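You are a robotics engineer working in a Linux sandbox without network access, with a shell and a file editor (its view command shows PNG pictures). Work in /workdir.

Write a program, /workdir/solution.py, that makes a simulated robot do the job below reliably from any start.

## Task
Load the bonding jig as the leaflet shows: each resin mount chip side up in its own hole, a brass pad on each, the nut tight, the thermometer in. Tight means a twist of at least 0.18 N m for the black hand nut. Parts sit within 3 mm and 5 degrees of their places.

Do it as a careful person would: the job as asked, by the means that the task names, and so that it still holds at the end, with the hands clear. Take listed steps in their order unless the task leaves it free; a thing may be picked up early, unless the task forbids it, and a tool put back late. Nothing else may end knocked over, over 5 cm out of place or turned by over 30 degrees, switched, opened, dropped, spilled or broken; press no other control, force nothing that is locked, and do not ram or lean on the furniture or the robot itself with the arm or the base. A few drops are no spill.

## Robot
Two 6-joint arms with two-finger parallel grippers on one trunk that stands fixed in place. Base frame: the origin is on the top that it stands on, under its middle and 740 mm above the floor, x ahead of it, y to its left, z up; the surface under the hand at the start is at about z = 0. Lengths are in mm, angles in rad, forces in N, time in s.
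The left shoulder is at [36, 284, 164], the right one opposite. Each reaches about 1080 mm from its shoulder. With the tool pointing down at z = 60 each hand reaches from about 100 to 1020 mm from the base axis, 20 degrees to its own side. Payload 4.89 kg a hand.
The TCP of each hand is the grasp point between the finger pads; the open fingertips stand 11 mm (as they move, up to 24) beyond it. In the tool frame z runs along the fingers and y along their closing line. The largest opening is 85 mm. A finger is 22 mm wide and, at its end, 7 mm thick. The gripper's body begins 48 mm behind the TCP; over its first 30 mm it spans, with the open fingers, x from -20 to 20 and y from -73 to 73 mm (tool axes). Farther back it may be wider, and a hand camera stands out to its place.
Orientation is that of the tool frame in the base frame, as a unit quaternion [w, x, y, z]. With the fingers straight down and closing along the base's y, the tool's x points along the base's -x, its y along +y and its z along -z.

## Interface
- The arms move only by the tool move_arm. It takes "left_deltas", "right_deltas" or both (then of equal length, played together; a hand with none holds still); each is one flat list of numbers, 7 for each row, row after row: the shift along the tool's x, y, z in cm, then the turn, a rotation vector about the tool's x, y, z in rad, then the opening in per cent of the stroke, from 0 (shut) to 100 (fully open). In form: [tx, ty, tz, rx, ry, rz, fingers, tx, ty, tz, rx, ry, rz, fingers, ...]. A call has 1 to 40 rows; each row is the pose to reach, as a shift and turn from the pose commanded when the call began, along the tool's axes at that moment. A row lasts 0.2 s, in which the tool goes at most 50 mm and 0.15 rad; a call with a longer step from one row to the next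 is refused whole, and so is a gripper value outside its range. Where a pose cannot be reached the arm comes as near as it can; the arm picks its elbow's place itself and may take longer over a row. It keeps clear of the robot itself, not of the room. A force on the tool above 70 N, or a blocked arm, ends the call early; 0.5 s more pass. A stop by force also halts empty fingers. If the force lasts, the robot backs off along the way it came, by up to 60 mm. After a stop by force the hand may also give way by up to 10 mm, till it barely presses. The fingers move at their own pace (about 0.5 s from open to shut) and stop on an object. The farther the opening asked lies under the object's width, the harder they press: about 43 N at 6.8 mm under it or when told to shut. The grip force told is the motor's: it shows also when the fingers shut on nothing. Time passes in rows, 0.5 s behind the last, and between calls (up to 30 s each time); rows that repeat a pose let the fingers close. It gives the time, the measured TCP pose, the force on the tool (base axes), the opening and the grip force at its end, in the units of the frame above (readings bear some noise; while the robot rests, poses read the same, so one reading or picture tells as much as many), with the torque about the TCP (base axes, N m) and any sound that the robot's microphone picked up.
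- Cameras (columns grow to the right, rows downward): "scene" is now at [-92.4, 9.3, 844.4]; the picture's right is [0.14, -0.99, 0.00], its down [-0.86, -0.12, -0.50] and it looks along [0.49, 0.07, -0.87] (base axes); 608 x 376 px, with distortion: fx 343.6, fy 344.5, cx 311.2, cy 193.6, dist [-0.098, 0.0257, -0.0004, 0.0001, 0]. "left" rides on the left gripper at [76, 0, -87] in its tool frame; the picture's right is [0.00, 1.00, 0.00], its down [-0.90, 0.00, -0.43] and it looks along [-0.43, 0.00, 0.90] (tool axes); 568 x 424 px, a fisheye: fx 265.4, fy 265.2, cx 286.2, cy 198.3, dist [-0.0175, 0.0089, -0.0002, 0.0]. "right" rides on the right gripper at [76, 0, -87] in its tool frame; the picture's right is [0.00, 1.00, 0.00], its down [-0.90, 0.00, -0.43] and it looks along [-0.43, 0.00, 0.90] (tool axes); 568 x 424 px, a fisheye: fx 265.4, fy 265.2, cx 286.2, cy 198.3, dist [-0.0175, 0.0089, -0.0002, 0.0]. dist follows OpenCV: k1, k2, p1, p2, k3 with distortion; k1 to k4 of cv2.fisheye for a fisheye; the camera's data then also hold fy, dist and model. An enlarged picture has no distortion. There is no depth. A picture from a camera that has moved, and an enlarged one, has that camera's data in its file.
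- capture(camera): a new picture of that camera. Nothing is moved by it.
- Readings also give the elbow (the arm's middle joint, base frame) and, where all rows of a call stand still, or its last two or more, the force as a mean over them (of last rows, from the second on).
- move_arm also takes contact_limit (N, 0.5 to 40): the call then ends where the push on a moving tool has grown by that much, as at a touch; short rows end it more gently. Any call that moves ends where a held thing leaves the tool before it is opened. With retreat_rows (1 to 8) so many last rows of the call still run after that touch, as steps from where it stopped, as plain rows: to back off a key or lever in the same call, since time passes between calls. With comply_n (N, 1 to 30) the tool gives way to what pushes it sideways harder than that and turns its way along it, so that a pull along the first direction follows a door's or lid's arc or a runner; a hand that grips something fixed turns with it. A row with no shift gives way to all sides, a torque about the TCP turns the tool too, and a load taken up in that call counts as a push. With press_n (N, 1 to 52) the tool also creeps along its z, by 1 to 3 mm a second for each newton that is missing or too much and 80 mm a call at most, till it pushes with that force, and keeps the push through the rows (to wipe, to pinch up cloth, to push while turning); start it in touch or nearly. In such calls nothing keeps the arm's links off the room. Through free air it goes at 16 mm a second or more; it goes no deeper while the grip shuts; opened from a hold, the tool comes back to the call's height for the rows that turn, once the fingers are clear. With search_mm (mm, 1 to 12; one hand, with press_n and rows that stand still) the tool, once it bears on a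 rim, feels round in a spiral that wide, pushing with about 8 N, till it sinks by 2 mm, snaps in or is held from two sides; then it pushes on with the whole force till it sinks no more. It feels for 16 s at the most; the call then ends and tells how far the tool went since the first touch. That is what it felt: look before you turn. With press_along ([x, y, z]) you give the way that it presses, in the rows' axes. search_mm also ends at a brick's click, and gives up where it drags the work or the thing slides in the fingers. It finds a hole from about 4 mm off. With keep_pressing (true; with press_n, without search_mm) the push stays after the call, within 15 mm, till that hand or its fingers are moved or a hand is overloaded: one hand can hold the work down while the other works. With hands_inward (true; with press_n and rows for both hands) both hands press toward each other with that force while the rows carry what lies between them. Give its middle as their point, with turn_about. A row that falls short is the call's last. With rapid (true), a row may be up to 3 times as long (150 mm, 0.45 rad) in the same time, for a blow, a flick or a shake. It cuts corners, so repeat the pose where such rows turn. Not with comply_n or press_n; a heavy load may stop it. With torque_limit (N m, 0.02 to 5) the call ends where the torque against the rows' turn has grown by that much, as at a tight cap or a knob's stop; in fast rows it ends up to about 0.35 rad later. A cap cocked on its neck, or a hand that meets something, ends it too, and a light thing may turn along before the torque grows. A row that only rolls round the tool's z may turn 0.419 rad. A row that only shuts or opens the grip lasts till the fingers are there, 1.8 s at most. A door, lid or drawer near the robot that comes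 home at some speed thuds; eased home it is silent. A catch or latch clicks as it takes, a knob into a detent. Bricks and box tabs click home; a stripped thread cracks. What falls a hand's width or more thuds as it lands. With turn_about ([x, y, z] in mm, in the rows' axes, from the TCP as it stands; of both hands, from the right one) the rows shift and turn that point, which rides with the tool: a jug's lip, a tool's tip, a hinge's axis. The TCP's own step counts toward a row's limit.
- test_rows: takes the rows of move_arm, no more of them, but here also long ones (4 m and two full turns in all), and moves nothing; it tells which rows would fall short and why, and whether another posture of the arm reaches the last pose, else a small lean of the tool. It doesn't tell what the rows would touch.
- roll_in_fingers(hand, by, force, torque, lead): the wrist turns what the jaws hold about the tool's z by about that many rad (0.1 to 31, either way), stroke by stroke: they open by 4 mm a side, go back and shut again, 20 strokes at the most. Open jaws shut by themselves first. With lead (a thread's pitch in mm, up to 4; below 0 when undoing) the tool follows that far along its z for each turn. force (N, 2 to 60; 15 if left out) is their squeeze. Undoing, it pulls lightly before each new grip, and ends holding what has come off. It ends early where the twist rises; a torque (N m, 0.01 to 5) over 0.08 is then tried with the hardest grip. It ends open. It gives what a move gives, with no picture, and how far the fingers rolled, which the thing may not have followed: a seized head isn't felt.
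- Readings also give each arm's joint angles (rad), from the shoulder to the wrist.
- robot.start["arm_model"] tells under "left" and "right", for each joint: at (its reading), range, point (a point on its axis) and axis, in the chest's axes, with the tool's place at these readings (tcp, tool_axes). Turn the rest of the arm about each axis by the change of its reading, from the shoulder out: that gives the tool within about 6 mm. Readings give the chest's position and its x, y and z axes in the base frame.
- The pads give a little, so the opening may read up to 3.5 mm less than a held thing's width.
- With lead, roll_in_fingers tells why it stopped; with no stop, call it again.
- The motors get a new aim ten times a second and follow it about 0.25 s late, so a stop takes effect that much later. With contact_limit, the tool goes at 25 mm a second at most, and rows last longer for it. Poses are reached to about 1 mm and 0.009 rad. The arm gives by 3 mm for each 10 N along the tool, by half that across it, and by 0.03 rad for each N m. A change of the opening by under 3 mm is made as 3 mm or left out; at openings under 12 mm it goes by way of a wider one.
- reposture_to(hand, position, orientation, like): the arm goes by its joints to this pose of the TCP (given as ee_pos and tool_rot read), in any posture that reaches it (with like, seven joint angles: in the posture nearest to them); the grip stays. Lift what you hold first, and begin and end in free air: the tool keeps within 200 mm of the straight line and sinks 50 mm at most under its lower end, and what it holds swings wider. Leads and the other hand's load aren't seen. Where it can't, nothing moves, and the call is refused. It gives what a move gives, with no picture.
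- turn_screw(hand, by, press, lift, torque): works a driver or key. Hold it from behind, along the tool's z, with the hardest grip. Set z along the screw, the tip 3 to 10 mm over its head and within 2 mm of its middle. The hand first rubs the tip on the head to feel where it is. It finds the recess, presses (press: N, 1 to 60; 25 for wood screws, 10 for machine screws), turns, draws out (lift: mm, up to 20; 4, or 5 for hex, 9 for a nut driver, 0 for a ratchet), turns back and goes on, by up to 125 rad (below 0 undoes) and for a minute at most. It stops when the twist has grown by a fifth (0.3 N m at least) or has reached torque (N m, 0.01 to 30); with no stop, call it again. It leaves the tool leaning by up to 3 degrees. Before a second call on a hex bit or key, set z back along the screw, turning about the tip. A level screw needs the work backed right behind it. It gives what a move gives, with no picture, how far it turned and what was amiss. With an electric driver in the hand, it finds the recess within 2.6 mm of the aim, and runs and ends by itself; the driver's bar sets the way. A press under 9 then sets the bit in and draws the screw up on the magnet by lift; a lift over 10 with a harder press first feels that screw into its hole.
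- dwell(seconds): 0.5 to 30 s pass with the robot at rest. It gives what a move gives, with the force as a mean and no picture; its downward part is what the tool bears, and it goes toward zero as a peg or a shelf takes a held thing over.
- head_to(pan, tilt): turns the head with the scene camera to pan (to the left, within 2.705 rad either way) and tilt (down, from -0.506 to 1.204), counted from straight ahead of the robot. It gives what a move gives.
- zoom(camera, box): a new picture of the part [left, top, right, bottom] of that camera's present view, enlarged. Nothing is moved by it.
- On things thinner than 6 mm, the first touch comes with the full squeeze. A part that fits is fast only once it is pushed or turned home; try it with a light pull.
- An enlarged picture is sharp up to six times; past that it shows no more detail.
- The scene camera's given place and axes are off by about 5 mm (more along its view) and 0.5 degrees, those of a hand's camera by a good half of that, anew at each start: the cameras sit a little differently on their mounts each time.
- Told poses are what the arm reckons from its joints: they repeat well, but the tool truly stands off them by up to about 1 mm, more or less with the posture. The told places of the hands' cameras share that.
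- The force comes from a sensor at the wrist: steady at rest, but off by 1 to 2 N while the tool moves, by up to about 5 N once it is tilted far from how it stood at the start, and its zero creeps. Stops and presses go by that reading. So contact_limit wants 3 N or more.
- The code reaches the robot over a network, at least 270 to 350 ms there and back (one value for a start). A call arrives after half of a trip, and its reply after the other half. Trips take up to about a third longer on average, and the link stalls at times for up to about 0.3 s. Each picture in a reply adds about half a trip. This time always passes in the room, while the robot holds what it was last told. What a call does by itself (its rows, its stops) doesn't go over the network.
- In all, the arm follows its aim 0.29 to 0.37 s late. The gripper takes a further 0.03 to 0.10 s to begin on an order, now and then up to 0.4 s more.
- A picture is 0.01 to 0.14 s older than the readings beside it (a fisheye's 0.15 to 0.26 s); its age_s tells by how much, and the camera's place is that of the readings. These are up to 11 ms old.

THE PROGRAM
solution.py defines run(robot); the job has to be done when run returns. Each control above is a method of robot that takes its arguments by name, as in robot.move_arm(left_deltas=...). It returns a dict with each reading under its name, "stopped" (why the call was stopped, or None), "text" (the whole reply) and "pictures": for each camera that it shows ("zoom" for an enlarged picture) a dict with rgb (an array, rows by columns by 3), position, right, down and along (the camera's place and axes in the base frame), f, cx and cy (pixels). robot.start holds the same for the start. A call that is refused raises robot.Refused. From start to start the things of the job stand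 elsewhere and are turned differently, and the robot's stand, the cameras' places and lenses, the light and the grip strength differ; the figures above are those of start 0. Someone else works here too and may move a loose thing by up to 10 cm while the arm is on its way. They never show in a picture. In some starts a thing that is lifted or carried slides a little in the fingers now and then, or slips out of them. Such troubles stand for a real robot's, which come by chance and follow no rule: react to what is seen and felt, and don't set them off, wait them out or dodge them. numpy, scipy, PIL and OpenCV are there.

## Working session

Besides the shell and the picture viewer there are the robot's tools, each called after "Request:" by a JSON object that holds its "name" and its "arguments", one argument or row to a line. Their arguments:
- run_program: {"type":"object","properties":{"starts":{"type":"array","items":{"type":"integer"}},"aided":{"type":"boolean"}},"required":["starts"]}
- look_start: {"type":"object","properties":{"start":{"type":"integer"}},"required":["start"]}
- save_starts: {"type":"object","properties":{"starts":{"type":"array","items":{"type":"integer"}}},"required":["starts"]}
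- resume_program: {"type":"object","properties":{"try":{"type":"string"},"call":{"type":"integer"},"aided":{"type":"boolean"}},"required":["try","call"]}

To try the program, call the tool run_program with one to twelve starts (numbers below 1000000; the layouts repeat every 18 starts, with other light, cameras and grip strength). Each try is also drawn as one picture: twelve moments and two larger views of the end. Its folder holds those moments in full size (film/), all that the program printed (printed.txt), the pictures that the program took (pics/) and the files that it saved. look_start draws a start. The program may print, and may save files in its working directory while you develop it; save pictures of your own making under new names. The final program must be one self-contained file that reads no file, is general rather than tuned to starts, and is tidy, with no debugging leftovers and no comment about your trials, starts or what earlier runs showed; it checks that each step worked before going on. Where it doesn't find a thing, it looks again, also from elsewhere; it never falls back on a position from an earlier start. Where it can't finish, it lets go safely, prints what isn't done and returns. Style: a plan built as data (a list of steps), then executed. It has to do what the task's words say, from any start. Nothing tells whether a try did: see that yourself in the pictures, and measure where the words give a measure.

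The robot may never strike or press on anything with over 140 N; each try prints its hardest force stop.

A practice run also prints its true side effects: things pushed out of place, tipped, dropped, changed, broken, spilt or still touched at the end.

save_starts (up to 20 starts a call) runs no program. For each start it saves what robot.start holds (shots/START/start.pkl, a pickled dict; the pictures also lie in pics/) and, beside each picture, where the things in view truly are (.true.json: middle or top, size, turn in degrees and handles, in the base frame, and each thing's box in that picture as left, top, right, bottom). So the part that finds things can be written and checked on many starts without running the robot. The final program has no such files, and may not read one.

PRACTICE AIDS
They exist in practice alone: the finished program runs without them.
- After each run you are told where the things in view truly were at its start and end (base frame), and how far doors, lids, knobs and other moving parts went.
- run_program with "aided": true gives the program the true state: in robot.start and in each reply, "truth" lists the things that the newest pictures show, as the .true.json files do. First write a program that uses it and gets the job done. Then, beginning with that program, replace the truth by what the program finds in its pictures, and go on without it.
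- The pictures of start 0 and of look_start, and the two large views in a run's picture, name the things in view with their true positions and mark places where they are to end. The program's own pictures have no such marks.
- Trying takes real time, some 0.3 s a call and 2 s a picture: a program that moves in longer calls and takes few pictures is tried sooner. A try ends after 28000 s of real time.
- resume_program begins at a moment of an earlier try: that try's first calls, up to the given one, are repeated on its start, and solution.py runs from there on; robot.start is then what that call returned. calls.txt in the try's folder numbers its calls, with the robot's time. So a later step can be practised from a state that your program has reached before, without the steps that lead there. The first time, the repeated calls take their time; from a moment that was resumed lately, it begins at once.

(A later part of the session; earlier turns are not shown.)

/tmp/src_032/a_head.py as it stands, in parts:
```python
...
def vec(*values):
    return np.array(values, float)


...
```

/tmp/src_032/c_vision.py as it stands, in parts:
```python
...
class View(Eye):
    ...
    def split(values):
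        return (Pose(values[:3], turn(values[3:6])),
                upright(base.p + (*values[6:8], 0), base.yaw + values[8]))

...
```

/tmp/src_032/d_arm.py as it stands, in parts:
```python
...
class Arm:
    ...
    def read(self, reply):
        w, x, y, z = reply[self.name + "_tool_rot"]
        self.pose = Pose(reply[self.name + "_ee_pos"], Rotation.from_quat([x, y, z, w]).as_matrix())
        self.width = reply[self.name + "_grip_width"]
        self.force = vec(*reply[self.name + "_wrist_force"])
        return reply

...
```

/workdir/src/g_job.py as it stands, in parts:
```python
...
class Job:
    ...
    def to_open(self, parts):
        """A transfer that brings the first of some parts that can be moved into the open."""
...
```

```bash
cd /workdir && cat src/a_head.py src/e_scene.py
```

```text
"""Load the bonding jig as its leaflet shows.

The job is the list PLAN, one step for each part.  A step finds its part with the hand cameras,
picks it up, measures how it sits in the fingers, sets it in under force control and checks the
result in a picture.  Lengths are in mm and angles in rad, in the robot's base frame.
"""
from collections import Counter, namedtuple
from dataclasses import dataclass, field
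from functools import cached_property, lru_cache

import cv2
import numpy as np
from scipy.spatial.transform import Rotation

EX, EY, EZ = np.eye(3)
HANDS = ("left", "right")


class Trouble(Exception):
    """Something did not work out; the step may be tried again."""


# A picture that shows too little can also upset the numerics.
MISHAPS = (Trouble, ValueError, IndexError, ZeroDivisionError, cv2.error)


# ---------------------------------------------------------------------------------------------
# Poses

def vec(*values):
    return np.array(values, float)


def unit(v):
    return v / np.maximum(np.linalg.norm(v, axis=-1, keepdims=True), 1e-12)


def wrap(angle, period=2 * np.pi):
    return (angle + period / 2) % period - period / 2


def heading(angle):
    return vec(np.cos(angle), np.sin(angle), 0)


def turn(rotvec):
    return cv2.Rodrigues(np.asarray(rotvec, float))[0]


def rotvec_of(matrix):
    return Rotation.from_matrix(matrix).as_rotvec()


def swing(a, b):
    """The shortest rotation that takes the direction a to b."""
    axis = np.cross(a, b)
    size = np.linalg.norm(axis)
    return turn((axis / size if size > 1e-9 else EX) * np.arctan2(size, np.dot(a, b)))


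class Pose:
    """A place p with axes R."""

    def __init__(self, p=(0, 0, 0), R=None):
        self.p = np.array(p, float)
        self.R = np.eye(3) if R is None else R

    def __matmul__(self, other):
        return Pose(self.p + self.R @ other.p, self.R @ other.R)

    def inverse(self):
        return Pose(-self.R.T @ self.p, self.R.T)

    def to_world(self, points):
        return points @ self.R.T + self.p

    def to_local(self, points):
        return (points - self.p) @ self.R

    def shifted(self, by):
        return Pose(self.p + by, self.R)

    def turned(self, matrix, about):
        return Pose(about + matrix @ (self.p - about), matrix @ self.R)

    @property
    def axis(self):
        return self.R[:, 2]

    @property
    def tilt(self):
        return float(np.arccos(np.clip(self.R[2, 2], -1, 1)))

    @property
    def yaw(self):
        level = swing(self.axis, EZ) @ self.R
        return float(np.arctan2(level[1, 0], level[0, 0]))


def apart(a, b):
    """The distance and the angle between two poses."""
    return vec(np.linalg.norm(a.p - b.p), np.arccos(np.clip((np.sum(a.R * b.R) - 1) / 2, -1, 1)))


def level_distance(a, b):
    return float(np.hypot(*(a - b)[:2]))


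def upright(p, yaw=0.0):
    return Pose(p, turn(EZ * yaw))


def hand_axes(yaw, lean=0.0):
    """Fingers down and the camera toward -heading(yaw); lean > 0 tips the wrist that way too."""
    return turn(EZ * yaw) @ turn(-EY * lean) @ np.diag([-1.0, 1.0, -1.0])




# ---------------------------------------------------------------------------------------------
# What is known about the table

@dataclass(eq=False)
class Kind:
    """A sort of part.

    tilts: how it may lie when it does not stand, in degrees.  width: across the grip.
    depths: how low on it the fingertips may go, the best first.
    play: how far above its seat it may be let go.  sides: from how many it can be gripped.
    lying: its tilt when it lies on its side.
    """
    shape: Shape
    colours: tuple
    tilts: tuple = ()
    width: float = 0.0
    depths: tuple = ()
    play: float = 0.0
    sides: int = ROUND
    lying: float = np.pi / 2


def tipped(yaw, tilt):
    """Axes whose z is tipped toward heading(yaw), with y level."""
    return turn(EZ * yaw) @ turn(EY * tilt)


def attitudes(degrees):
    """Axes that are tipped by that much, toward all sides."""
    count = max(1, round(32 * np.sin(np.radians(degrees))))
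    return [tipped(2 * np.pi * k / count, np.radians(degrees)) for k in range(count)]


DISCS = Kind(DISC, ("pale",), (12, 28, 45), 25.8, (10.8,))
PLATES = Kind(PLATE, ("pale",), (12, 28, 45), 30, (9.6,))
MOUNTS = Kind(MOUNT, ("blue", "orange", "green", "yellow", "black", "red"), (25, 55, 90), 30, (6.5, 11), play=3.5)
PADS = Kind(PAD, ("brass",), (25, 55, 90, 128, 155), 14, (14.4,), lying=2.22)
SLEEVES = Kind(SLEEVE, ("red",), (25, 90), 24, (3.8, 8))
WASHERS = Kind(WASHER, ("pale",), (25,), 27.8, (0.9,))
NUTS = Kind(NUT, ("black",), (25, 45, 90, 155), 36.7, (3.8, 8), play=1.5, sides=NUT.symmetry)
THERMOMETERS = Kind(THERMOMETER, ("pale",), (68, 90), 27, (22, 25, 27.5, 30), lying=1.19)
HOLDERS = Kind(HOLDER, ("black",))
LARGE_KINDS = (DISCS, PLATES)
SMALL_KINDS = (MOUNTS, PADS, SLEEVES, WASHERS, NUTS, THERMOMETERS, HOLDERS)
KINDS = LARGE_KINDS + SMALL_KINDS  # dbg
SURVEY_REACH = 235
NEAR_JIG = 170
FAIR_SIGHTING, SURE_SIGHTING, CLEAR_SIGHTING = 0.47, 0.53, 0.65


@dataclass(eq=False)
class Sighting:
    """A loose part as last seen."""
    kind: Kind
    pose: Pose
    quality: float
    likeness: dict

    @property
    def body(self):
        return Body(self.kind.shape, self.pose)

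    @property
    def middle(self):
        return middle_of(self.body)

    @property
    def colour(self):
        return max(self.kind.colours, key=self.likeness.get)

    @property
    def merit(self):
        return self.quality * (0.75 + 0.25 * self.likeness[self.colour]) - 0.04 * (self.pose.tilt > 0.3)


def resting(shape, axes, place):
    """The pose with these axes whose middle is over a place and whose lowest point is level with it."""
    middle = axes[:, 2] * shape.height / 2
    return Pose(place - middle * (1, 1, 0) - EZ * (part_points(shape) @ axes[2]).min(), axes)


def settled(body, floor, lying=np.pi / 2):
    """The pose to which a body tips when it is let go on a floor: square on a face, or on its side."""
    axis = body.pose.axis
    final = np.sin(lying) * unit(axis * (1, 1, 0)) + np.cos(lying) * EZ if abs(axis[2]) < 0.7 else np.sign(axis[2]) * EZ
    return resting(body.shape, swing(axis, final) @ body.pose.R, vec(*middle_of(body)[:2], floor))


@dataclass
class Site:
    """A picture, the bodies that may hide a part in it, what a part may rest on, and those bodies' edges."""
    view: View
    others: list
    ground: Relief
    known_edges: np.ndarray

    def levelled(self, shape, fit):
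        """The fit of a part that stands square on the ground, if that is about as good as a free one."""
        view, pose = self.view, fit.pose
        points = pose.to_world(part_points(shape))
        level = settled(Body(shape, pose), np.median(self.ground.under(points)))
        top, level_top = (p.to_world(EZ * shape.height * (p.axis[2] > 0)) for p in (pose, level))
        if abs(pose.axis[2]) < 0.9 or abs(top[2] - level_top[2]) > 14:
            return None
        level = locate(view, shape, [level.shifted(view.at_height(top, level_top[2]) - level_top)], 3, self.others)
        flat = self.ground.under(points, 3).max() == self.ground.under(points).min()
        return level if level.count and level.quality > fit.quality - (0.3 if flat else 0.08) else None

    def credit(self, shape, fit):
        """A fit's quality, less what speaks against it: little in sight, a missing hole, another body's edges."""
        view, body = self.view, Body(shape, fit.pose)
        in_sight = fit.count / len(Eye(view.lens, view.camera).outline(body)[0])
        in_sight *= view.shows(fit.pose.to_world(part_points(shape))).mean()
        holes = fit_at(view, Body(Shape(rings=shape.rings), fit.pose), [*self.others, body])
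        borrowed = sample(self.known_edges, view.project(fit.pose.to_world(view.outline(body, self.others)[0]))).mean()
        shares = np.minimum((0.4 + in_sight, 0.55 + holes.quality if holes.count else 1, 1.35 - borrowed), 1)
        return min(fit.quality, fit.weakest + 0.15) * shares.prod()

    def measure(self, kind, guess, reach=2):
        """A part's exact pose near a guess."""
        view, shape = self.view, kind.shape
        free = locate(view, shape, spun(shape, guess), reach, self.others, FREE)
        if not free.count:
            return Sighting(kind, guess, 0.0, dict.fromkeys(kind.colours, 0.0))
        fit = self.levelled(shape, free) or free
        pose, quality = fit.pose, self.credit(shape, fit)
        if fit is free:
            points = pose.to_world(part_points(shape))
            sunk = np.percentile(self.ground.under(points) - points[:, 2], 98)
            quality -= 0.012 * max(0, abs(sunk) - 6)
            if abs(sunk) < 6:
                pose = Pose(view.at_height(pose.p, pose.p[2] + sunk), pose.R)
        if kind is MOUNTS:
            if pose.axis @ (view.camera.p - middle_of(Body(shape, pose))) < 0:
                pose = flipped(Body(shape, pose))
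            pose = pose if view.chip_shows(pose) else flipped(Body(shape, pose))
        elif kind in (SLEEVES, WASHERS) and pose.tilt > np.pi / 2:
            pose = flipped(Body(shape, pose))
        if shape.symmetry == ROUND and 0.3 < pose.tilt < 2.8:
            pose = Pose(pose.p, tipped(np.arctan2(pose.axis[1], pose.axis[0]), pose.tilt))
        return Sighting(kind, pose, quality, view.likeness(Body(shape, fit.pose), self.others))


class Scene:
    """Where the jig, its seated parts, the trays, the leaflet and the loose parts are."""

    def __init__(self):
        self.jig = self.leaflet = None
        self.seated, self.trays, self.loose = {}, [], []

    def stack(self, without=None):
        """The seated parts as one body."""
        return Body(joined(body for name, body in self.seated.items() if name != without), self.jig)

    def assembly(self):
        return Body(joined([Body(BASE, Pose()), *self.seated.values()]), self.jig)

    def supports(self):
        return [self.assembly()] + [Body(TRAY, pose) for pose in self.trays]

    def leaflet_face(self):
        """A body that covers the leaflet's print, but not the table at its foot."""
        return Body(LEAFLET_ROOM, self.leaflet @ Pose(16 * EX))

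    def relief(self, without=None, doubt=0):
        loose = [seen.body for seen in self.loose if seen is not without]
        return Relief(self.supports() + loose + [Body(LEAFLET_ROOM, self.leaflet)], doubt)

    def site(self, view, point):
        """A picture of the place round a point, with what is known to be there."""
        bodies = [seen.body for seen in self.loose] + [self.assembly()]
        near = [body for body in bodies if level_distance(body.pose.p, point) < 70 + body.shape.radius]
        ground = Relief(self.supports() + [seen.body for seen in self.loose if seen.kind in LARGE_KINDS])
        return Site(view, near, ground, view.traced(near))

    def sighting(self, kind, colour, near):
        """The nearest of the clearest sightings of such a part."""
        return min((seen for seen in self.loose if seen.kind is kind and seen.colour == colour), default=None,
                   key=lambda seen: level_distance(seen.middle, near) - 5e3 * min(seen.merit, CLEAR_SIGHTING))

    def find_jig_and_leaflet(self, view):
        """A first, rough look from the head; tells whether both were seen."""
        places = [place for place in tiles((420, 0), 280, 420, 70) if view.shows(place, 20)]
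        fits = locate_all(view, BASE, [upright(p, yaw) for p in places for yaw in np.radians(range(-45, 45, 10))], 50)
        fits = [fit for fit in fits if fit.quality > 0.34 and view.likeness(Body(BASE, fit.pose))["black"] > 0.25]
        if not fits:
            return False
        places = tiles(fits[0].pose.p + 200 * EX, 70, 210, 70)
        leaflet = locate(view, LEAFLET, [upright(p, yaw) for p in places for yaw in np.arange(-5, 6) * 0.07], 50)
        note("scene", fits[0].pose.p, fits[0].quality, leaflet.pose.p, leaflet.pose.yaw, leaflet.quality)  # dbg
        if leaflet.quality > 0.3:
            self.jig, self.leaflet = fits[0].pose, leaflet.pose
        return leaflet.quality > 0.3

    def find_tray(self, view, middle):
        guesses = [upright(p, yaw) for p in tiles(middle, 90, 90, 90) for yaw in np.arange(-6, 7) * 0.05]
        anew, as_before = locate_all(view, TRAY, guesses, 65), [refine(view, Body(TRAY, pose)) for pose in self.trays]
        # A tray that shows only in part fits about as well a rim's width off, so its known place counts for more.
        tray = max(anew + as_before, key=lambda fit: (fit.quality - 0.3) * fit.count * (1 if fit in anew else 1.25))
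        if tray.quality > 0.45 and tray.count > 100:
            self.trays = [pose for pose in self.trays if level_distance(pose.p, tray.pose.p) > 200] + [tray.pose]

    def survey(self, look, middle, wanted):
        """Note the tray and the loose parts round a point, and look harder for a wanted kind, if any.

        look(point, radius) gives a View.
        """
        def in_sight(points):
            hidden = np.any([hidden_by(body, points, wide.camera.p, 5) for body in wide.blockers], axis=0)
            return wide.shows(points, 15) & (np.abs(points - middle)[:, :2].max(1) < SURVEY_REACH) & ~hidden

        def places(pitch):
            points = tiles(middle, SURVEY_REACH, SURVEY_REACH, pitch)
            points[:, 2] = ground.under(points)
            return points[(points[:, 2] < 100) & in_sight(points)]

        wide = look(middle, SURVEY_REACH)
        self.find_tray(wide, middle)
        wide.blockers.append(self.leaflet_face())
        ground, on_jig = Relief(self.supports()), level_distance(middle, self.jig.p) < NEAR_JIG
        self.loose = [seen for seen in self.loose if not in_sight(seen.middle[None])[0]
                      or not on_jig and ground.under(seen.middle, 8) >= BASE_TOP]
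        for kind in LARGE_KINDS:
            bodies = [*self.seated.values(), *(seen.body for seen in self.loose)]
            if all(body.shape is not kind.shape for body in bodies):
                self.find_large(look, wide, kind, places(1.2 * kind.shape.radius), on_jig)
        known = [] if on_jig else [self.assembly()]
        spots, jig_edges = places(4) + 10 * EZ, cv2.dilate(wide.traced([self.assembly()]), None)
        for _ in range(56 if on_jig else 40):
            clutter = wide.clutter(spots, known + [seen.body for seen in self.loose], jig_edges)
            spot = spots[clutter.argmax()]
            if clutter.max() < (0.1 if wanted else 0.16):
                break
            note("spot", spot, clutter.max())  # dbg
            if not self.identify(look, spot, SMALL_KINDS, wanted):
                known.append(Body(MOUNT, Pose(spot - 10 * EZ)))
        show("survey", wide, [seen.body for seen in self.loose] + [Body(TRAY, t) for t in self.trays])  # dbg

    def find_large(self, look, wide, kind, places, on_jig):
        """Look for a large part that stands near one of some places, or else leans against the jig."""
        shape = kind.shape
        standing = locate_all(wide, shape, [upright(p) for p in places], 0.87 * shape.radius, spread=FREE, keep=2)
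        if any(fit.quality > 0.33 and self.identify(look, middle_of(Body(shape, fit.pose)), [kind])
               for fit in standing) or not on_jig:
            return
        guesses = [resting(shape, tipped(angle + way, tilt), self.jig.p + 90 * heading(angle) + 5 * EZ)
                   for angle in np.arange(12) * np.pi / 6 for way in (-0.5, 0, 0.5) for tilt in (0.3, 0.55, 0.8)]
        for fit in locate_all(wide, shape, guesses, 40, spread=FREE)[:2]:
            if fit.quality > 0.33 and self.identify(look, middle_of(Body(shape, fit.pose)), [kind]):
                return

    def identify(self, look, spot, kinds, wanted=None):
        """Add the likeliest new part near a spot; tells whether there was one."""
        for reach in (30, 8):
            view = look(spot, kinds[0].shape.radius + 45)
            seen = self.likeliest(view, spot, reach, kinds, wanted)
            show("identify", view, [seen.body] if seen else [], spot=spot, reach=reach)  # dbg
            if not seen or seen.merit < 0.35:
                return False
            if level_distance(view.at_height(seen.middle, spot[2]), spot) < 15 and seen.merit > CLEAR_SIGHTING:
                break
            spot = seen.middle
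        if seen.merit > FAIR_SIGHTING:
            self.loose.append(seen)
        return seen in self.loose

    def likeliest(self, view, spot, reach, kinds, wanted):
        """The new part that best explains a picture near a spot, whichever way it lies."""
        def rough_fits(kind, tilt):
            bodies = [Body(kind.shape, resting(kind.shape, axes, floor)) for axes in attitudes(tilt)]
            guesses = [body.pose.shifted(view.at_height(spot, middle_of(body)[2]) - middle_of(body)) for body in bodies]
            keep = 2 + len(guesses) // (3 if kind is wanted else 30)
            return locate_all(coarse, kind.shape, guesses, reach, site.others, FREE, keep=keep)

        coarse, site = view.shrunk(0.7, spot), self.site(view, spot)
        coarse.edges[coarse.covered_by([self.leaflet_face()])] = 0
        coarse.edges[coarse.traced(site.others) > 0] *= 0.3
        floor = vec(*spot[:2], np.percentile(site.ground.under(tiles(spot, 20, 20, 4)), 75))
        standing = [(kind, [0]) for kind in kinds]
        standing += [(kind, [180]) for kind in kinds if kind in (PADS, NUTS, THERMOMETERS)]
        found = []
        for ways in (standing, [(kind, kind.tilts) for kind in kinds]):
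            for kind, tilts in ways:
                fits = sorted((fit for tilt in tilts for fit in rough_fits(kind, tilt) if fit.quality > 0.33),
                              key=lambda fit: -fit.quality)[:4 if kind is wanted else 2]
                found += filter(self.is_new, [site.measure(kind, fit.pose) for fit in fits])
            if any(seen.merit > CLEAR_SIGHTING for seen in found):
                break
        note("   identify", [(KINDS.index(s.kind), round(np.degrees(s.pose.tilt)), round(s.merit, 2)) for s in sorted(found, key=lambda s: -s.merit)[:4]])  # dbg
        return max(found, key=lambda seen: seen.merit, default=None)

    def is_new(self, seen):
        """Whether a sighting takes up room of its own, apart from the parts that are known already."""
        loose = [other.body for other in self.loose if {other.kind, seen.kind} != {HOLDERS, THERMOMETERS}]
        seated = [Body(shape, self.jig @ pose) for shape, pose in self.seated.values() if shape is seen.kind.shape]
        points = seen.pose.to_world(part_points(seen.kind.shape))
        return all(within(body, points).mean() < share
                   for bodies, share in ((loose, 0.12), (seated, 0.6)) for body in bodies)

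    def keep_likeliest(self, counts):
        """Forget the poorest sightings of a kind of which more were seen than there are."""
        ranked = sorted(self.loose, key=lambda seen: -seen.merit)
        self.loose = [seen for kind, count in counts.items() for seen in [s for s in ranked if s.kind is kind][:count]]

    def examine(self, view, seen):
        """Measure a part again, closely; tells whether it is still there."""
        self.loose.remove(seen)
        again = self.site(view, seen.middle).measure(seen.kind, seen.pose, reach=14)
        note("examine", again.pose.p, again.pose.p - seen.pose.p, np.degrees(again.pose.tilt), again.quality, again.colour)  # dbg
        show("examine", view, [again.body], guess=(seen.pose.p, seen.pose.R))  # dbg
        if again.quality < 0.42 or again.likeness[seen.colour] < 0.3 * again.likeness[again.colour]:
            return False
        seen.pose, seen.quality = again.pose, max(seen.quality, again.quality)
        self.loose.append(seen)
        return True

    def confirm(self, view, name, kind, colour):
        """Whether a picture shows a part where it is noted as seated."""
        shape, seat = kind.shape, self.jig @ self.seated[name].pose
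        others = [Body(BASE, self.jig), self.stack(without=name)]
        fit = locate(view, shape, spun(shape, seat) if shape is NUT else [seat], 3, others, (2, 2, 3, 0.1, 0.1, 0.1))
        off = fit.pose.p - seat.p
        note("confirm", off, np.degrees(fit.pose.tilt), fit.quality, fit.count)  # dbg
        show("confirm", view, [Body(shape, fit.pose)], others)  # dbg
        crooked = fit.pose.tilt > (0.13 if kind is WASHERS else 0.055)
        if fit.quality < 0.5 or np.hypot(*off[:2]) > 2.8 or abs(off[2]) > 2.5 or crooked:
            return False
        if kind is MOUNTS:
            likeness = view.likeness(Body(shape, fit.pose), others)
            return view.chip_shows(fit.pose) and likeness[colour] > 0.3 * max(likeness[c] for c in kind.colours)
        return True

    def free_spots(self, relief, radius):
        """A few places on the trays' floors with room for a part, the roomiest first."""
        room = cv2.distanceTransform(np.uint8(relief.heights <= TRAY_RIM), cv2.DIST_L2, 5)
        inset = max(radius + 12, 45)
        spots = np.array([pose.to_world(p + EZ * TRAY_FLOOR) for pose in self.trays
                          for p in tiles((0, 0), 150 - inset, 135 - inset, 10)]).reshape(-1, 3)
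        rooms, best = sample(room, spots[:, :2] - relief.CORNER)[:, 0], []
        for k in np.argsort(-np.minimum(rooms, 100) + 0.05 * np.linalg.norm(spots - self.jig.p, axis=1)):
            if rooms[k] > radius + 3 and all(level_distance(spots[k], other) > 90 for other in best):
                best.append(spots[k])
        if not best:
            raise Trouble("there is no free place on the trays")
        return best[:3]

    def strays(self):
        """The loose parts that lie on the jig, the highest first."""
        found = [seen for seen in self.loose
                 if level_distance(seen.middle, self.jig.p) < 70 + seen.kind.shape.radius and seen.middle[2] > BED]
        return sorted(found, key=lambda seen: -seen.middle[2])
```

```bash
cd /workdir && cat src/g_job.py
```

```text
# ---------------------------------------------------------------------------------------------
# The job

@dataclass(eq=False)
class Step:
    """What to do (a method of Job) with which part, and where it is then, in the jig's frame."""
    action: str
    part: str
    kind: Kind = None
    colour: str = None
    seat: tuple = None
    hand: str = None

    def __str__(self):
        return f"{self.action} the {self.part}"


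PLAN = [
    Step("find", "jig"),
    Step("prepare", "right hand", hand="right"),
    Step("prepare", "left hand", hand="left"),
    Step("place", "locating disc", DISCS, "pale", (0, 0, BED)),
    *[Step("place", f"{colour} mount", MOUNTS, colour, (*hole_place(k), BED))
      for k, colour in enumerate(MOUNTS.colours)],
    *[Step("place", f"pad on the {colour} mount", PADS, "brass", (*hole_place(k), BED + 17))
      for k, colour in enumerate(MOUNTS.colours)],
    Step("place", "pressure plate", PLATES, "pale", (0, 0, BED + 29)),
    Step("place", "buffer sleeve", SLEEVES, "red", (0, 0, BED + 51)),
    Step("place", "washer", WASHERS, "pale", (0, 0, BED + 67)),
    Step("place", "hand nut", NUTS, "black", (0, 0, BED + 80)),
    Step("tighten", "hand nut", NUTS, "black", (0, 0, BED + 72)),
    Step("place", "thermometer", THERMOMETERS, "pale", (*WELL_AT, BED + 2.3)),
]
TRIES = 10
SEARCHES = 32
TWIST = 0.3
JIG_SPREAD = (30, 30, 1.5, 0.003, 0.003, 0.3)
DISC_PLAY = (0.7, 0.7, 1e-4, 1e-6, 1e-6, 0.01)
# Where to look for a part, from the jig's middle, with y toward the part's own tray.
LOOKOUTS = ((0, 255), (130, 180), (30, 420), (-110, 130), (0, 0), (0, -255), (130, -180), (-110, -130), (30, -420))


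class Job:
    """Carries out steps.

    arms[0] is the working arm, and `grasp` the transfer that it began last.  `misses` are the poses
    in which a hand failed to pick a part up.  `searches` counts the surveys for a missing part.
    """

    def __init__(self, robot):
        self.robot = robot
        self.scene = Scene()
        self.arms = [Arm(robot, name) for name in HANDS]
        self.done, self.misses = [], []
        self.grasp = self.trouble_at = None
        self.searches = 0

    @property
    def arm(self):
        return self.arms[0]

    def seat(self, step):
        return self.scene.jig @ Pose(step.seat)

    def execute(self, plan):
        """Do the first step that isn't done, again and again; returns the steps that are left."""
        tries = Counter()
        while (left := [step for step in plan if step not in self.done]) and tries[left[0]] < TRIES:
            step = left[0]
            note("==", step)  # dbg
            try:
                tries[step] += 1
                if self.trouble_at is not None:
                    self.recover(step)
                if [s for s in plan if s not in self.done] == left:
                    getattr(self, step.action)(step)
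                    dump(self)  # dbg
            except (*MISHAPS, self.robot.Refused) as trouble:
                print(f"While trying to {step}: {trouble}")
                isinstance(trouble, Trouble) or note("TROUBLE crash", __import__("traceback").format_exc().replace("\n", " | "))  # dbg
                note("TROUBLE", trouble, self.arm.pose.p)  # dbg
                self.trouble_at = self.arm.pose.p * (1, 1, 0)
        return left

    # -- Getting ready

    def find(self, step):
        """Lift both hands out of the view, and find the jig from the head."""
        for arm in self.arms:
            arm.go(Pose((*arm.pose.p[:2], max(arm.pose.p[2], 420)), arm.pose.R))
        for arm in self.arms:
            arm.follow([arm.arc(arm.pose, self.parking(arm))])
        for look in (None, (0, 1.05), (0.4, 1.0), (-0.4, 1.0)):
            if look:
                self.robot.head_to(pan=look[0], tilt=look[1])
            if self.scene.find_jig_and_leaflet(View(self.robot.capture(camera="scene")["pictures"]["scene"])):
                return self.done.append(step)
        raise Trouble("the jig and its leaflet were not seen")

    def prepare(self, step):
        """Calibrate a hand's camera, and note what lies on its side."""
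        self.take_turn(next(arm for arm in self.arms if arm.name == step.hand))
        self.calibrate()
        self.survey(self.scene.jig.p + self.arm.side * 255 * EY)
        self.done.append(step)

    @staticmethod
    def parking(arm):
        return Pose(arm.foot * (1, 1, 0) + (500, 50 * arm.side, 440), hand_axes(0))

    def take_turn(self, arm):
        """Make this the working arm, with the other one out of its way."""
        if arm is not self.arm:
            self.park()
            self.arms.reverse()

    def park(self):
        if apart(self.arm.pose, self.parking(self.arm))[0] > 20:
            self.arm.travel(self.parking(self.arm), self.scene.relief())

    def calibrate(self):
        """Learn how the hand's camera sits, from the bare base seen from three sides."""
        arm, scene = self.arm, self.scene
        for _ in range(3):
            views = []
            for yaw in (-2.1, 0, 2.1):
                arm.travel(Pose(scene.jig.p + 205 * EZ, hand_axes(yaw - 0.6 * arm.side)), scene.relief())
                if not views:
                    self.find_jig(quarters=4)
                views.append(arm.look(scene.jig.p + 30 * EZ, 130))
            error, jig = calibrate(views, scene.jig)
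            fits = [refine(view, Body(BASE, jig), spread=JIG_SPREAD) for view in views]
            note("calibrated", arm.name, error.p, rotvec_of(error.R) * 1000, jig.p, jig.yaw, [(round(f.quality, 2), f.pose.p - jig.p) for f in fits])  # dbg
            if all(fit.quality > 0.5 and apart(fit.pose, jig)[0] < 1.5 for fit in fits):
                arm.mount_error, scene.jig = error, jig
                return
        raise Trouble(f"the {arm.name} camera could not be calibrated")

    # -- Looking

    def find_jig(self, quarters=1):
        """Find the jig in a wide picture, wherever it has been pushed."""
        scene = self.scene
        view, shape = self.arm.look(scene.jig.p, 300), scene.assembly().shape
        guesses = [upright(p, scene.jig.yaw + 0.1 * k) for p in tiles(scene.jig.p, 110, 110, 55) for k in range(-3, 4)]
        rough = locate(view, shape, guesses, 40, spread=STANDING).pose
        fit = max((refine(view, Body(shape, rough @ upright((0, 0, 0), k * np.pi / 2)), spread=STANDING)
                   for k in range(quarters)), key=lambda fit: fit.quality)
        note("find_jig", fit.pose.p, fit.pose.yaw, fit.quality)  # dbg
        show("findjig", view, [Body(shape, fit.pose)])  # dbg
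        if fit.quality < 0.35:
            raise Trouble("the jig was not found")
        scene.jig = upright(fit.pose.p * (1, 1, 0), fit.pose.yaw)

    def vantage(self, relief, start, body):
        """The hand's pose near start from which its camera sees most of a body."""
        def worth(pose):
            if arm.posture(pose)[1] < 0 or relief.lift(pose.to_world(points), 12) > -10:
                return -np.inf
            return np.log(len(arm.eye(pose).outline(body, spacing=6)[0]) + 1) - 0.004 * apart(pose, start)[0]

        arm = self.arm
        points = arm.points(arm.load)
        shifts = [0 * EX, 60 * EZ] + [r * heading(a) for r in (60, 120) for a in np.arange(8) * np.pi / 4]
        return max((start.shifted(shift) for shift in shifts), key=worth)

    def measure_jig(self, hand):
        """Look at the jig from near a pose given in its frame, till it is seen where it is thought to be."""
        arm, scene = self.arm, self.scene
        for _ in range(4):
            relief, believed = scene.relief(), scene.jig
            arm.travel(self.vantage(relief, believed @ hand, scene.assembly()), relief)
            view = arm.look(believed.p + 35 * EZ, 125)
            fit = locate(view, BASE, [believed], 10, [scene.stack()], JIG_SPREAD)
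            note("jig", fit.pose.p, fit.pose.yaw, rotvec_of(swing(EZ, fit.pose.axis)) * 1000, fit.quality, fit.count)  # dbg
            show("jig", view, [Body(BASE, fit.pose)], [scene.stack()])  # dbg
            if fit.quality < 0.5:
                arm.travel(Pose(believed.p + 260 * EZ, arm.pose.R), relief)
                self.find_jig()
                continue
            scene.jig = upright(fit.pose.p * (1, 1, 0), fit.pose.yaw)
            if level_distance(fit.pose.p, believed.p) < 3:
                return view, fit.pose
        raise Trouble("the jig could not be measured")

    def measure_load(self):
        """See how the part really sits in the fingers."""
        arm = self.arm
        shape, believed = arm.load.shape, arm.pose @ arm.load.pose
        view = arm.look(middle_of(Body(shape, believed)), 1.1 * shape.radius + 22)
        view.blockers.pop()
        fit = fit_in_fingers(view, Body(shape, believed), arm.pose, arm.width)
        show("load", view, [Body(shape, fit.pose)])  # dbg
        held = arm.pose.inverse() @ fit.pose  # dbg
        note("load", held.p - arm.load.pose.p, np.degrees(rotvec_of(held.R @ arm.load.pose.R.T)), fit.quality, fit.count, arm.width)  # dbg
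        if fit.quality < 0.35:
            raise Trouble("it could not be made out in the fingers")
        # One picture tells the depth to about 2 mm only: unless the part slid, the grasp tells it better.
        seen, height = middle_of(Body(shape, fit.pose)), middle_of(Body(shape, believed))[2]
        slid = abs(seen[2] - height) > 2.2 or shape is THERMOMETER
        pose = fit.pose if slid else fit.pose.shifted(view.at_height(seen, height) - seen)
        arm.load = Body(shape, arm.pose.inverse() @ pose)
        if shape is MOUNT and fit.pose.axis @ unit(view.camera.p - fit.pose.p) > 0.4 and not view.chip_shows(fit.pose):
            raise Trouble("its chip is not on top")

    def to_place(self):
        """How many parts of each kind are still to go into the jig."""
        return Counter(step.kind for step in PLAN if step.action == "place" and step not in self.done)

    def survey(self, middle, wanted=None):
        """Look down on the table round a point; for a wanted kind of part, from a new side each time."""
        if wanted and self.searches == SEARCHES:
            return
        scene, relief = self.scene, self.scene.relief()
        facing = 2.4 * self.searches if wanted else 0
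        self.searches += bool(wanted)
        options = [(abs(wrap(yaw - facing)) + lean + level_distance(middle, arm.foot) / 200, arm,
                    Pose(middle * (1, 1, 0) + 20 * heading(yaw) + 290 * EZ, hand_axes(yaw, lean)))
                   for arm in self.arms for yaw in np.arange(-5, 7) * np.pi / 6 for lean in (0, 0.3)]
        for _, arm, pose in sorted(options, key=lambda option: option[0]):
            if arm.posture(pose)[1] > 0 and relief.lift(pose.to_world(arm.points()), 12) < -10:
                self.take_turn(arm)
                arm.travel(pose, relief)
                scene.survey(arm.look, middle, wanted)
                scene.keep_likeliest({**self.to_place(), HOLDERS: 1})
                note("survey", middle, [(KINDS.index(s.kind), s.colour, s.pose.p.round(), round(np.degrees(s.pose.tilt)), round(s.merit, 2)) for s in scene.loose])  # dbg
                return

    def seek(self, step):
        """The step's part as last seen; if there is no sure sighting of it, look round for one."""
        side = 1 if step.kind in (DISCS, MOUNTS, THERMOMETERS) else -1
        for lookout in (*LOOKOUTS, None):
            seen = self.scene.sighting(step.kind, step.colour, self.seat(step).p)
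            if seen and (seen.merit > SURE_SIGHTING or not lookout):
                return seen
            if lookout:
                self.survey(self.scene.jig.p + vec(*lookout, 0) * (1, side, 1), step.kind)
        raise Trouble("it was not found")

    def check(self, step, looks=(None, 0, 1.6, -1.6)):
        """Note a step as done if a picture, from here or from some side, shows its part in its seat."""
        scene, shape = self.scene, step.kind.shape
        scene.seated[step.part] = Body(shape, Pose(step.seat))
        self.done = [other for other in self.done if other is not step]
        try:
            for yaw in looks:
                if yaw is not None:
                    self.measure_jig(Pose((*step.seat[:2], POST_TOP + 60), hand_axes(yaw)))
                view = self.arm.look(scene.jig.to_world(middle_of(scene.seated[step.part])), shape.radius + 25)
                if scene.confirm(view, step.part, step.kind, step.colour):
                    self.done.append(step)
                    return True
            return False
        finally:
            if all(other.part != step.part for other in self.done):
                del scene.seated[step.part]

    # -- Handling

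    def choose(self, relief, options):
        """The first of some transfers that the robot itself says it can carry out."""
        tried = {arm: [] for arm in self.arms}
        for transfer in options:
            arm, pick, place = transfer.arm, transfer.pick, transfer.place
            missed = sum(max(apart(pick, other) / (8, 0.2)) < 1 for other in self.misses)
            if missed > 1 or len(tried[arm]) > 10 or any(apart(pick, other)[1] < 0.3 for other in tried[arm]):
                continue
            tried[arm].append(pick)
            over_pick, over_place = pick.shifted(EZ * HOVER), place.shifted(EZ * HOVER)
            try:
                legs = [*arm.route(arm.pose, over_pick, relief), straight(over_pick, pick),
                        *arm.route(pick, over_place, relief), straight(over_place, place)]
            except Trouble:
                continue
            self.take_turn(arm)
            counts = (1, 12, 1, 1, 1, 12, 1, 1)
            if arm.reaches([leg(k / count) for leg, count in zip(legs, counts) for k in range(1, count + 1)]):
                note("transfer", arm.name, "cost", transfer.cost, "hold", transfer.hold.cost, transfer.hold.width, "lean", np.pi - pick.tilt, np.pi - place.tilt, "tilt", transfer.seen.pose.tilt, transfer.goal.pose.tilt, transfer.goal.pose.p.round())  # dbg
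                return transfer
            note("unreachable", arm.name, transfer.cost)  # dbg
        return None

    def to_seat(self, step, seen):
        """A transfer straight to the seat."""
        kind, relief = seen.kind, self.scene.relief(seen)
        goal = Goal(0, self.seat(step), kind.play, max(POST_TOP + 15 - step.seat[2], HOVER))
        options = transfers(list(self.arms), relief, seen, seating_holds(kind), [goal], kind.shape.symmetry)
        return self.choose(relief, options)

    def to_tray(self, seen, doubt):
        """A transfer to a roomy place on a tray, which leaves the part as near upright as may be."""
        kind, relief = seen.kind, self.scene.relief(seen, doubt)
        goals = rests(self.arms, relief, kind, self.scene.free_spots(relief, kind.shape.radius))
        return self.choose(relief, transfers(list(self.arms), relief, seen, shifting_holds(kind), goals))

    def to_side(self, seen, doubt):
        """A transfer in which the shut fingertips draw a flat part along the floor, to where it has more room."""
        kind, relief = seen.kind, self.scene.relief(seen, doubt)
        holds = [fingertip_hold(kind, lean) for lean in LEANS]
        return self.choose(relief, transfers(list(self.arms), relief, seen, holds, slides(relief, seen)))

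    def to_open(self, parts):
        """A transfer that brings the first of some parts that can be moved into the open."""
        # If nothing fits, things may stand a little farther off than they seem: the fingers feel their way in.
        for doubt in (0, 3):
            for part in parts:
                if transfer := self.to_tray(part, doubt) or (part.kind is WASHERS and self.to_side(part, doubt)):
                    return transfer
        return None

    def next_transfer(self, step, seen):
        """The transfer that seats a part, or else one that makes this easier; tells which of the two."""
        if transfer := self.to_open([other for other in self.scene.strays() if other is not seen]):
            return transfer, False
        fallen = seen.pose.tilt > 0.6 and seen.kind is not THERMOMETERS
        if not fallen and (transfer := self.to_seat(step, seen)):
            return transfer, True
        beside = sorted((other for other in self.scene.loose if other.kind.depths and other is not seen
                         and level_distance(other.middle, seen.middle) < 50 + other.kind.shape.radius),
                        key=lambda other: level_distance(other.middle, seen.middle))
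        if transfer := self.to_open([seen] + beside):
            return transfer, False
        self.scene.loose.remove(seen)
        raise Trouble("there is no way to take hold of it")

    def approach(self, step):
        """Bring a hand over the part that is to be moved next, measure it afresh and plan its transfer."""
        for _ in range(5):
            seen = self.seek(step)
            transfer, _ = self.next_transfer(step, seen)
            part = transfer.seen
            self.arm.travel(transfer.pick.shifted(EZ * HOVER), self.scene.relief())
            if not self.scene.examine(self.arm.look(part.middle, part.kind.shape.radius + 30), part):
                self.survey(part.middle)
                continue
            transfer, seating = self.next_transfer(step, seen)
            if transfer.seen is part:
                return transfer, seating
        raise Trouble("it was not where it seemed to be")

    def pick(self, transfer):
        arm, scene = self.arm, self.scene
        seen, hold, pose = transfer.seen, transfer.hold, transfer.pick
        arm.opening = open_width(hold)
        relief = scene.relief()
        above = max(relief.lift(pose.to_world(hand_points(round(hold.width))[0]), 8), 0) + 8
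        arm.travel(pose.shifted(EZ * HOVER), relief)
        arm.go(pose.shifted(EZ * above))
        self.misses.append(pose)
        if seen.kind is WASHERS:
            # So thin a part is gripped just over the floor, and the fingertips sink as they shut.
            if arm.feel(pose.shifted(-5 * EZ), limit=5, step=1.2):
                arm.go(arm.pose.shifted(EZ * (fingertip(hold.width) - fingertip(arm.width) + 0.3)))
        else:
            arm.feel(pose, step=5)
        if apart(arm.pose, pose)[0] > 3:
            raise Trouble("the fingers met something")
        arm.set_opening(0)
        note("grip", arm.width, arm.pose.p - pose.p, arm.force)  # dbg
        if not hold.width - 4 < arm.width < hold.width + 2.5:
            raise Trouble("the fingers did not get hold of it")
        self.misses.pop()
        planned, held = pose.inverse() @ seen.pose, arm.pose.inverse() @ seen.pose
        arm.load, self.grasp = Body(seen.kind.shape, held.shifted((planned.p - held.p) * EY)), transfer
        scene.loose.remove(seen)
        if seen.kind is THERMOMETERS and seen.pose.tilt < 0.2:
            scene.loose.append(Sighting(HOLDERS, seen.pose, 0.0, {"black": 0.0}))

    def draw_aside(self, transfer):
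        """Set the shut fingertips on a part and slide it to its goal."""
        arm = self.arm
        arm.opening = 0
        arm.travel(transfer.pick.shifted(12 * EZ), self.scene.relief())
        if not arm.feel(transfer.pick.shifted(-3 * EZ), limit=5):
            raise Trouble("the fingers did not find it")
        arm.wipe(transfer.place.p - transfer.pick.p)
        note("wiped", arm.pose.p - transfer.place.p, arm.force)  # dbg
        transfer.seen.pose = transfer.goal.pose
        self.let_go(0)

    def hand_for(self, target, planned):
        """The hand's pose that brings its load to a target, as near to the planned one as its symmetry allows."""
        shape, held = self.arm.load
        spin = (target.inverse() @ planned @ held).yaw
        if shape.symmetry < NUT.symmetry:
            spin -= wrap(spin, 2 * np.pi / shape.symmetry)
        return target @ upright((0, 0, 0), spin) @ held.inverse()

    def find_seat(self, step, place):
        """Where a step's seat is now, seen from above a pose of the hand (in the jig's frame)."""
        view, jig = self.measure_jig(place.shifted(EZ * (POST_TOP + 15 - step.seat[2])))
        if step.kind in (MOUNTS, PADS):
            disc = refine(view, Body(self.scene.stack().shape, jig), [Body(BASE, jig)], DISC_PLAY)
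            note("guide", disc.pose.to_world(vec(*step.seat)) - jig.to_world(vec(*step.seat)), disc.quality, disc.count)  # dbg
            jig = disc.pose if disc.quality > 0.4 else jig
        return upright(jig.to_world(vec(*step.seat)), jig.yaw)

    def set_in(self, step, place):
        """Carry the load to the jig and lower it into its seat."""
        arm, scene, kind = self.arm, self.scene, step.kind
        place = scene.jig.inverse() @ place
        for _ in range(3):
            seat = self.find_seat(step, place)
            self.measure_load()
            relief, goal = scene.relief(), self.hand_for(seat, scene.jig @ place)
            if hand_lift(relief, self.grasp.hold, goal.shifted(EZ * kind.play), 0) > 2 or arm.posture(goal)[1] < -5:
                raise Trouble("it sits badly in the fingers")
            entry = relief.lift(seat.to_world(part_points(kind.shape)), 4)
            arm.travel(goal.shifted(EZ * (entry + 25)), relief)
            arm.go(goal.shifted(EZ * (entry + 10)))
            touched = arm.feel(goal.shifted(-7 * EZ), step=3 if entry > 20 else 2)
            note("lowered", touched, arm.pose.p - goal.p, arm.force, "entry", entry)  # dbg
            highest = kind.play + (1.6 if kind is PADS else 2.8)
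            if (arm.pose.p - goal.p)[2] > highest:
                arm.search(3)
                note("searched", arm.pose.p - goal.p, arm.force)  # dbg
            if touched and -5 < (arm.pose.p - goal.p)[2] < highest:
                return
        raise Trouble("it did not go into its seat")

    def let_go(self, opening):
        """Open the fingers that far and draw the hand straight up, till it is clear."""
        arm = self.arm
        arm.load = None
        arm.set_opening(min(opening, FULL_OPENING))
        rise = self.scene.relief().lift(arm.pose.to_world(arm.points()), 6)
        arm.go(arm.pose.shifted(EZ * max(rise + 8, 45)))
        arm.opening = FULL_OPENING

    def set_down(self, goal):
        """Put the load down on a tray, with the hand at about that pose."""
        arm, seen = self.arm, self.grasp.seen
        arm.travel(goal.shifted(22 * EZ), self.scene.relief())
        arm.feel(goal.shifted(-10 * EZ), limit=5)
        seen.pose = settled(Body(seen.kind.shape, arm.pose @ arm.load.pose), TRAY_FLOOR, seen.kind.lying)
        self.scene.loose.append(seen)
        self.let_go(open_width(self.grasp.hold))

    def put_back(self):
        """Get rid of a load safely: set it down as near upright as the hand can, or else as it hangs."""
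        arm, kind, relief = self.arm, self.grasp.seen.kind, self.scene.relief()
        spots = self.scene.free_spots(relief, kind.shape.radius)
        hold = self.grasp.hold._replace(pose=arm.load.pose.inverse())
        ways = placings(arm, relief, hold, rests(self.arms, relief, kind, spots), ROUND)
        as_it_hangs = resting(kind.shape, (arm.pose @ arm.load.pose).R, spots[0]) @ hold.pose
        self.set_down(min(ways, key=lambda way: way[0] + 0.1 * apart(arm.pose, way[3])[1])[3] if ways else as_it_hangs)

    def make_safe(self):
        """Empty the working hand and take it out from between things."""
        if self.arm.load:
            self.put_back()
        elif self.scene.jig:
            self.let_go(self.arm.width + 2 * FINGER_GAP)

    def recover(self, step):
        """After a trouble: see that what could have been knocked still sits, and what lies where now."""
        self.make_safe()
        if step.kind:
            if level_distance(self.trouble_at, self.scene.jig.p) < NEAR_JIG:
                self.measure_jig(Pose(EZ * (POST_TOP + 70), hand_axes(0)))
                exposed = [other for other in self.done if other.kind is PADS and step.kind in (PADS, PLATES)]
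                for other in exposed:
                    self.check(other)
            self.survey(self.trouble_at)
            for middle in (self.trouble_at, self.scene.jig.p) * 2:
                sure = [seen for seen in self.scene.loose if seen.kind is step.kind and seen.merit > SURE_SIGHTING]
                if len(sure) < self.to_place()[step.kind]:
                    self.survey(middle, step.kind)
        self.trouble_at = None

    # -- The steps

    def place(self, step):
        """Fetch a part and set it into its seat.  If that can't be done in one go, only make it easier."""
        unseen = not self.scene.sighting(step.kind, step.colour, self.scene.jig.p)
        if unseen and not any(step.seat[:2]) and self.check(step, (0, 1.6)):
            return  # It slipped out of the fingers and down the post.
        seen = self.seek(step)
        if max(apart(seen.pose, self.seat(step))[0] / 4, seen.pose.tilt / 0.1) < 1 and self.check(step, (0, 1.6)):
            return self.scene.loose.remove(seen)
        transfer, seating = self.approach(step)
        if not transfer.hold.width:
            return self.draw_aside(transfer)
        self.pick(transfer)
        if not seating:
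            return self.set_down(transfer.place)
        self.set_in(step, transfer.place)
        self.let_go(open_width(transfer.hold))
        if not self.check(step):
            raise Trouble("it does not sit in its seat")

    def tighten(self, step):
        """Run the nut down its thread and turn it till the wrist feels the twist."""
        arm, scene = self.arm, self.scene
        hold, relief = top_hold(NUTS, 6, 0), scene.relief()
        grip = min((pose for _, pose in ways_round(Pose(step.seat), hold, NUTS.sides, 0.2)),
                   key=lambda pose: pose_cost(arm, relief, hold, (scene.jig @ pose).shifted(HOVER * EZ), 0))
        grip = self.measure_jig(grip.shifted(HOVER * EZ))[1] @ grip
        grip = Pose(grip.p, swing(grip.axis, -EZ) @ grip.R)
        arm.opening = open_width(hold) + 6
        arm.travel(grip.shifted(45 * EZ), scene.relief())
        arm.go(grip.shifted(25 * EZ))
        if arm.feel(grip, step=5):
            raise Trouble("the fingers met something")
        tight = any(arm.roll(TWIST) for _ in range(5))
        self.let_go(arm.opening)
        if not (tight and self.check(step)):
            raise Trouble("it did not come down tight")


def run(robot):
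    robot = Logged(robot)  # dbg
    job = Job(robot)
    left = job.execute(PLAN)
    try:
        if left:
            job.make_safe()
        if job.scene.jig:
            job.park()
    except (*MISHAPS, robot.Refused) as trouble:
        print(f"While clearing the hands: {trouble}")
    print("Not done: " + "; ".join(map(str, left)) if left else "The jig is loaded.")
    finish()  # dbg
```

```bash
cd /workdir && cp -r src /tmp/src_033pre && sed -n 70,90p src/d_arm.py && python - <<'E'
import re
def sub(f,a,b,n=1):
    s=open(f).read(); assert a in s,(f,a); open(f,'w').write(s.replace(a,b))
sub('src/d_arm.py','self.force = vec(*reply[self.name + "_wrist_force"])','self.force = vec(*reply[self.name + "_wrist_force"])  # dbg')
sub('src/g_job.py','to_open(','to_clearing(')
sub('src/e_scene.py','(seated, 0.6)','(seated, 0.5)')
s=open('src/a_head.py').read().rstrip('\n')+'\n'; open('src/a_head.py','w').write(s)
E
python dev/build.py final; python - <<'E'
s=open('/workdir/solution.py').read()
import re
print([s[:m.start()].count('\n') for m in re.finditer(r'\n\n\n\n',s)], max(map(len,s.splitlines())), re.findall(r'.*\.force\b.*',s), re.findall(r'.*\bopen\(.*',s))
E
python -m pyflakes solution.py 2>&1 | head; cat /tmp/c25.py | head -40
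```

```text
        self.foot = vec(*robot.start["arm_model"][name]["point"][0]) + robot.start["chest position"]
        self.read(robot.start)
        self.lens = robot.start["pictures"][name]
        self.mount = self.pose.inverse() @ camera_pose(self.lens)
        self.mount_error = Pose()
        self.opening = FULL_OPENING
        self.load = None

    def read(self, reply):
        w, x, y, z = reply[self.name + "_tool_rot"]
        self.pose = Pose(reply[self.name + "_ee_pos"], Rotation.from_quat([x, y, z, w]).as_matrix())
        self.width = reply[self.name + "_grip_width"]
        self.force = vec(*reply[self.name + "_wrist_force"])
        return reply

    def posture(self, pose):
        """The last joint's angle at a pose, and the slack (mm) left to the arm's limits."""
        wrist = pose.p - TOOL_LENGTH * pose.axis - self.foot
        distance = np.hypot(*wrist[:2])
        ahead = heading(np.arctan2(wrist[1], wrist[0]) + self.side * np.arcsin(SIDE_OFFSET / max(distance, 135)))
        right = vec(ahead[1], -ahead[0], 0)
1902 lines
[675] 120 [] []
python3.13: No module named pyflakes
import sys,re; sys.path.insert(0,'/workdir/dev')
import lib
from lib import *
from t_ident import scene_of
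cases=pickle.load(open('/tmp/stack.pkl','rb')); sc=scene_of('032_start3',cases[0][0]); out=[]
for call,f,res in cases[:10]:
    s=sc.likeliest(load(f)[0],pickle.load(open(f,'rb'))['more']['spot'],30,SMALL_KINDS,MOUNTS); out.append('%s/%.2f/z%.0f'%(s.colour,s.merit,s.pose.p[2]) if s else '-')
    if s and s.merit>.7: best=s
print(*out)
fs=sorted(glob.glob('/workdir/runs/032_start3/state/*.pkl'),key=lambda f:int(f[:-4].split('_')[-1])); job=job_at(fs[-1])
job.scene.loose=[x for x in job.scene.loose if x.kind is not MOUNTS]+[best]; step=[x for x in PLAN if x not in job.done][0]
tr,seating=job.next_transfer(step,best); print(step,seating,round(tr.cost,2))
# ghosts on a jig that holds only seated mounts
n=0; worst=[]
for f in sorted(glob.glob('/workdir/runs/032_start13/dbg/*_identify.pkl'))[300::1]:
    d=pickle.load(open(f,'rb'))['more']
    if d['reach']==30 and level_distance(d['spot'],vec(340,20,0))<65 and n<14:
        if not n: sc=scene_of('032_start13',99999)
        s=sc.likeliest(load(f)[0],d['spot'],30,[MOUNTS],MOUNTS); worst.append(round(float(s.merit),2) if s else 0); n+=1
print('ghost merits',worst)
```

```bash
cd /workdir && sed -n 668,682p solution.py; timeout 500 python /tmp/c25.py 2>&1 | tail -5
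```

```text
        def places(v):
            error, pose = split(v)
            return np.vstack([through_lens(view.lens, (view.told @ error).to_local(pose.to_world(match[0])))
                              for view, match in zip(views, matches)])

        targets, normals, clear = (np.concatenate([m[k] for m in matches]) for k in (1, 2, 3))
        values = solve_edges(places, targets, normals, clear * (1 if reach else 400), values, spread,
                             0.8 * reach if reach else 20)
    return split(values)




# ---------------------------------------------------------------------------------------------
# Free room
red/0.75/z41 red/0.75/z41 red/0.71/z41 red/0.80/z41 red/0.81/z41 red/0.74/z41 red/0.69/z41 red/0.77/z41 red/0.79/z41 red/0.81/z41
place the red mount True 0.84
ghost merits [0.45, 0.4, 0.34, 0.4, 0.36, 0.28, 0.37, 0.37, 0.51, 0.31, 0.36, 0.32, 0.56, 0.29]
```

```bash
cd /workdir && python - <<'E'
s=open('src/c_vision.py').read().rstrip('\n')+'\n'; open('src/c_vision.py','w').write(s)
E
python dev/build.py final; python - <<'E'
s=open('/workdir/solution.py').read()
import re,ast
print([s[:m.start()].count('\n') for m in re.finditer(r'\n\n\n\n',s)])
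# names used but never defined
t=ast.parse(s); import builtins
defs=set(dir(builtins))
for n in ast.walk(t):
    if isinstance(n,(ast.FunctionDef,ast.ClassDef)): defs.add(n.name)
    elif isinstance(n,ast.Name) and isinstance(n.ctx,ast.Store): defs.add(n.id)
    elif isinstance(n,ast.arg): defs.add(n.arg)
    elif isinstance(n,ast.alias): defs.add((n.asname or n.name).split('.')[0])
    elif isinstance(n,ast.ExceptHandler) and n.name: defs.add(n.name)
print({n.id for n in ast.walk(t) if isinstance(n,ast.Name) and n.id not in defs})
E
cp -r src /tmp/src_033; cp solution.py /tmp/solution_033.py
```

```text
1900 lines
[]
set()
```

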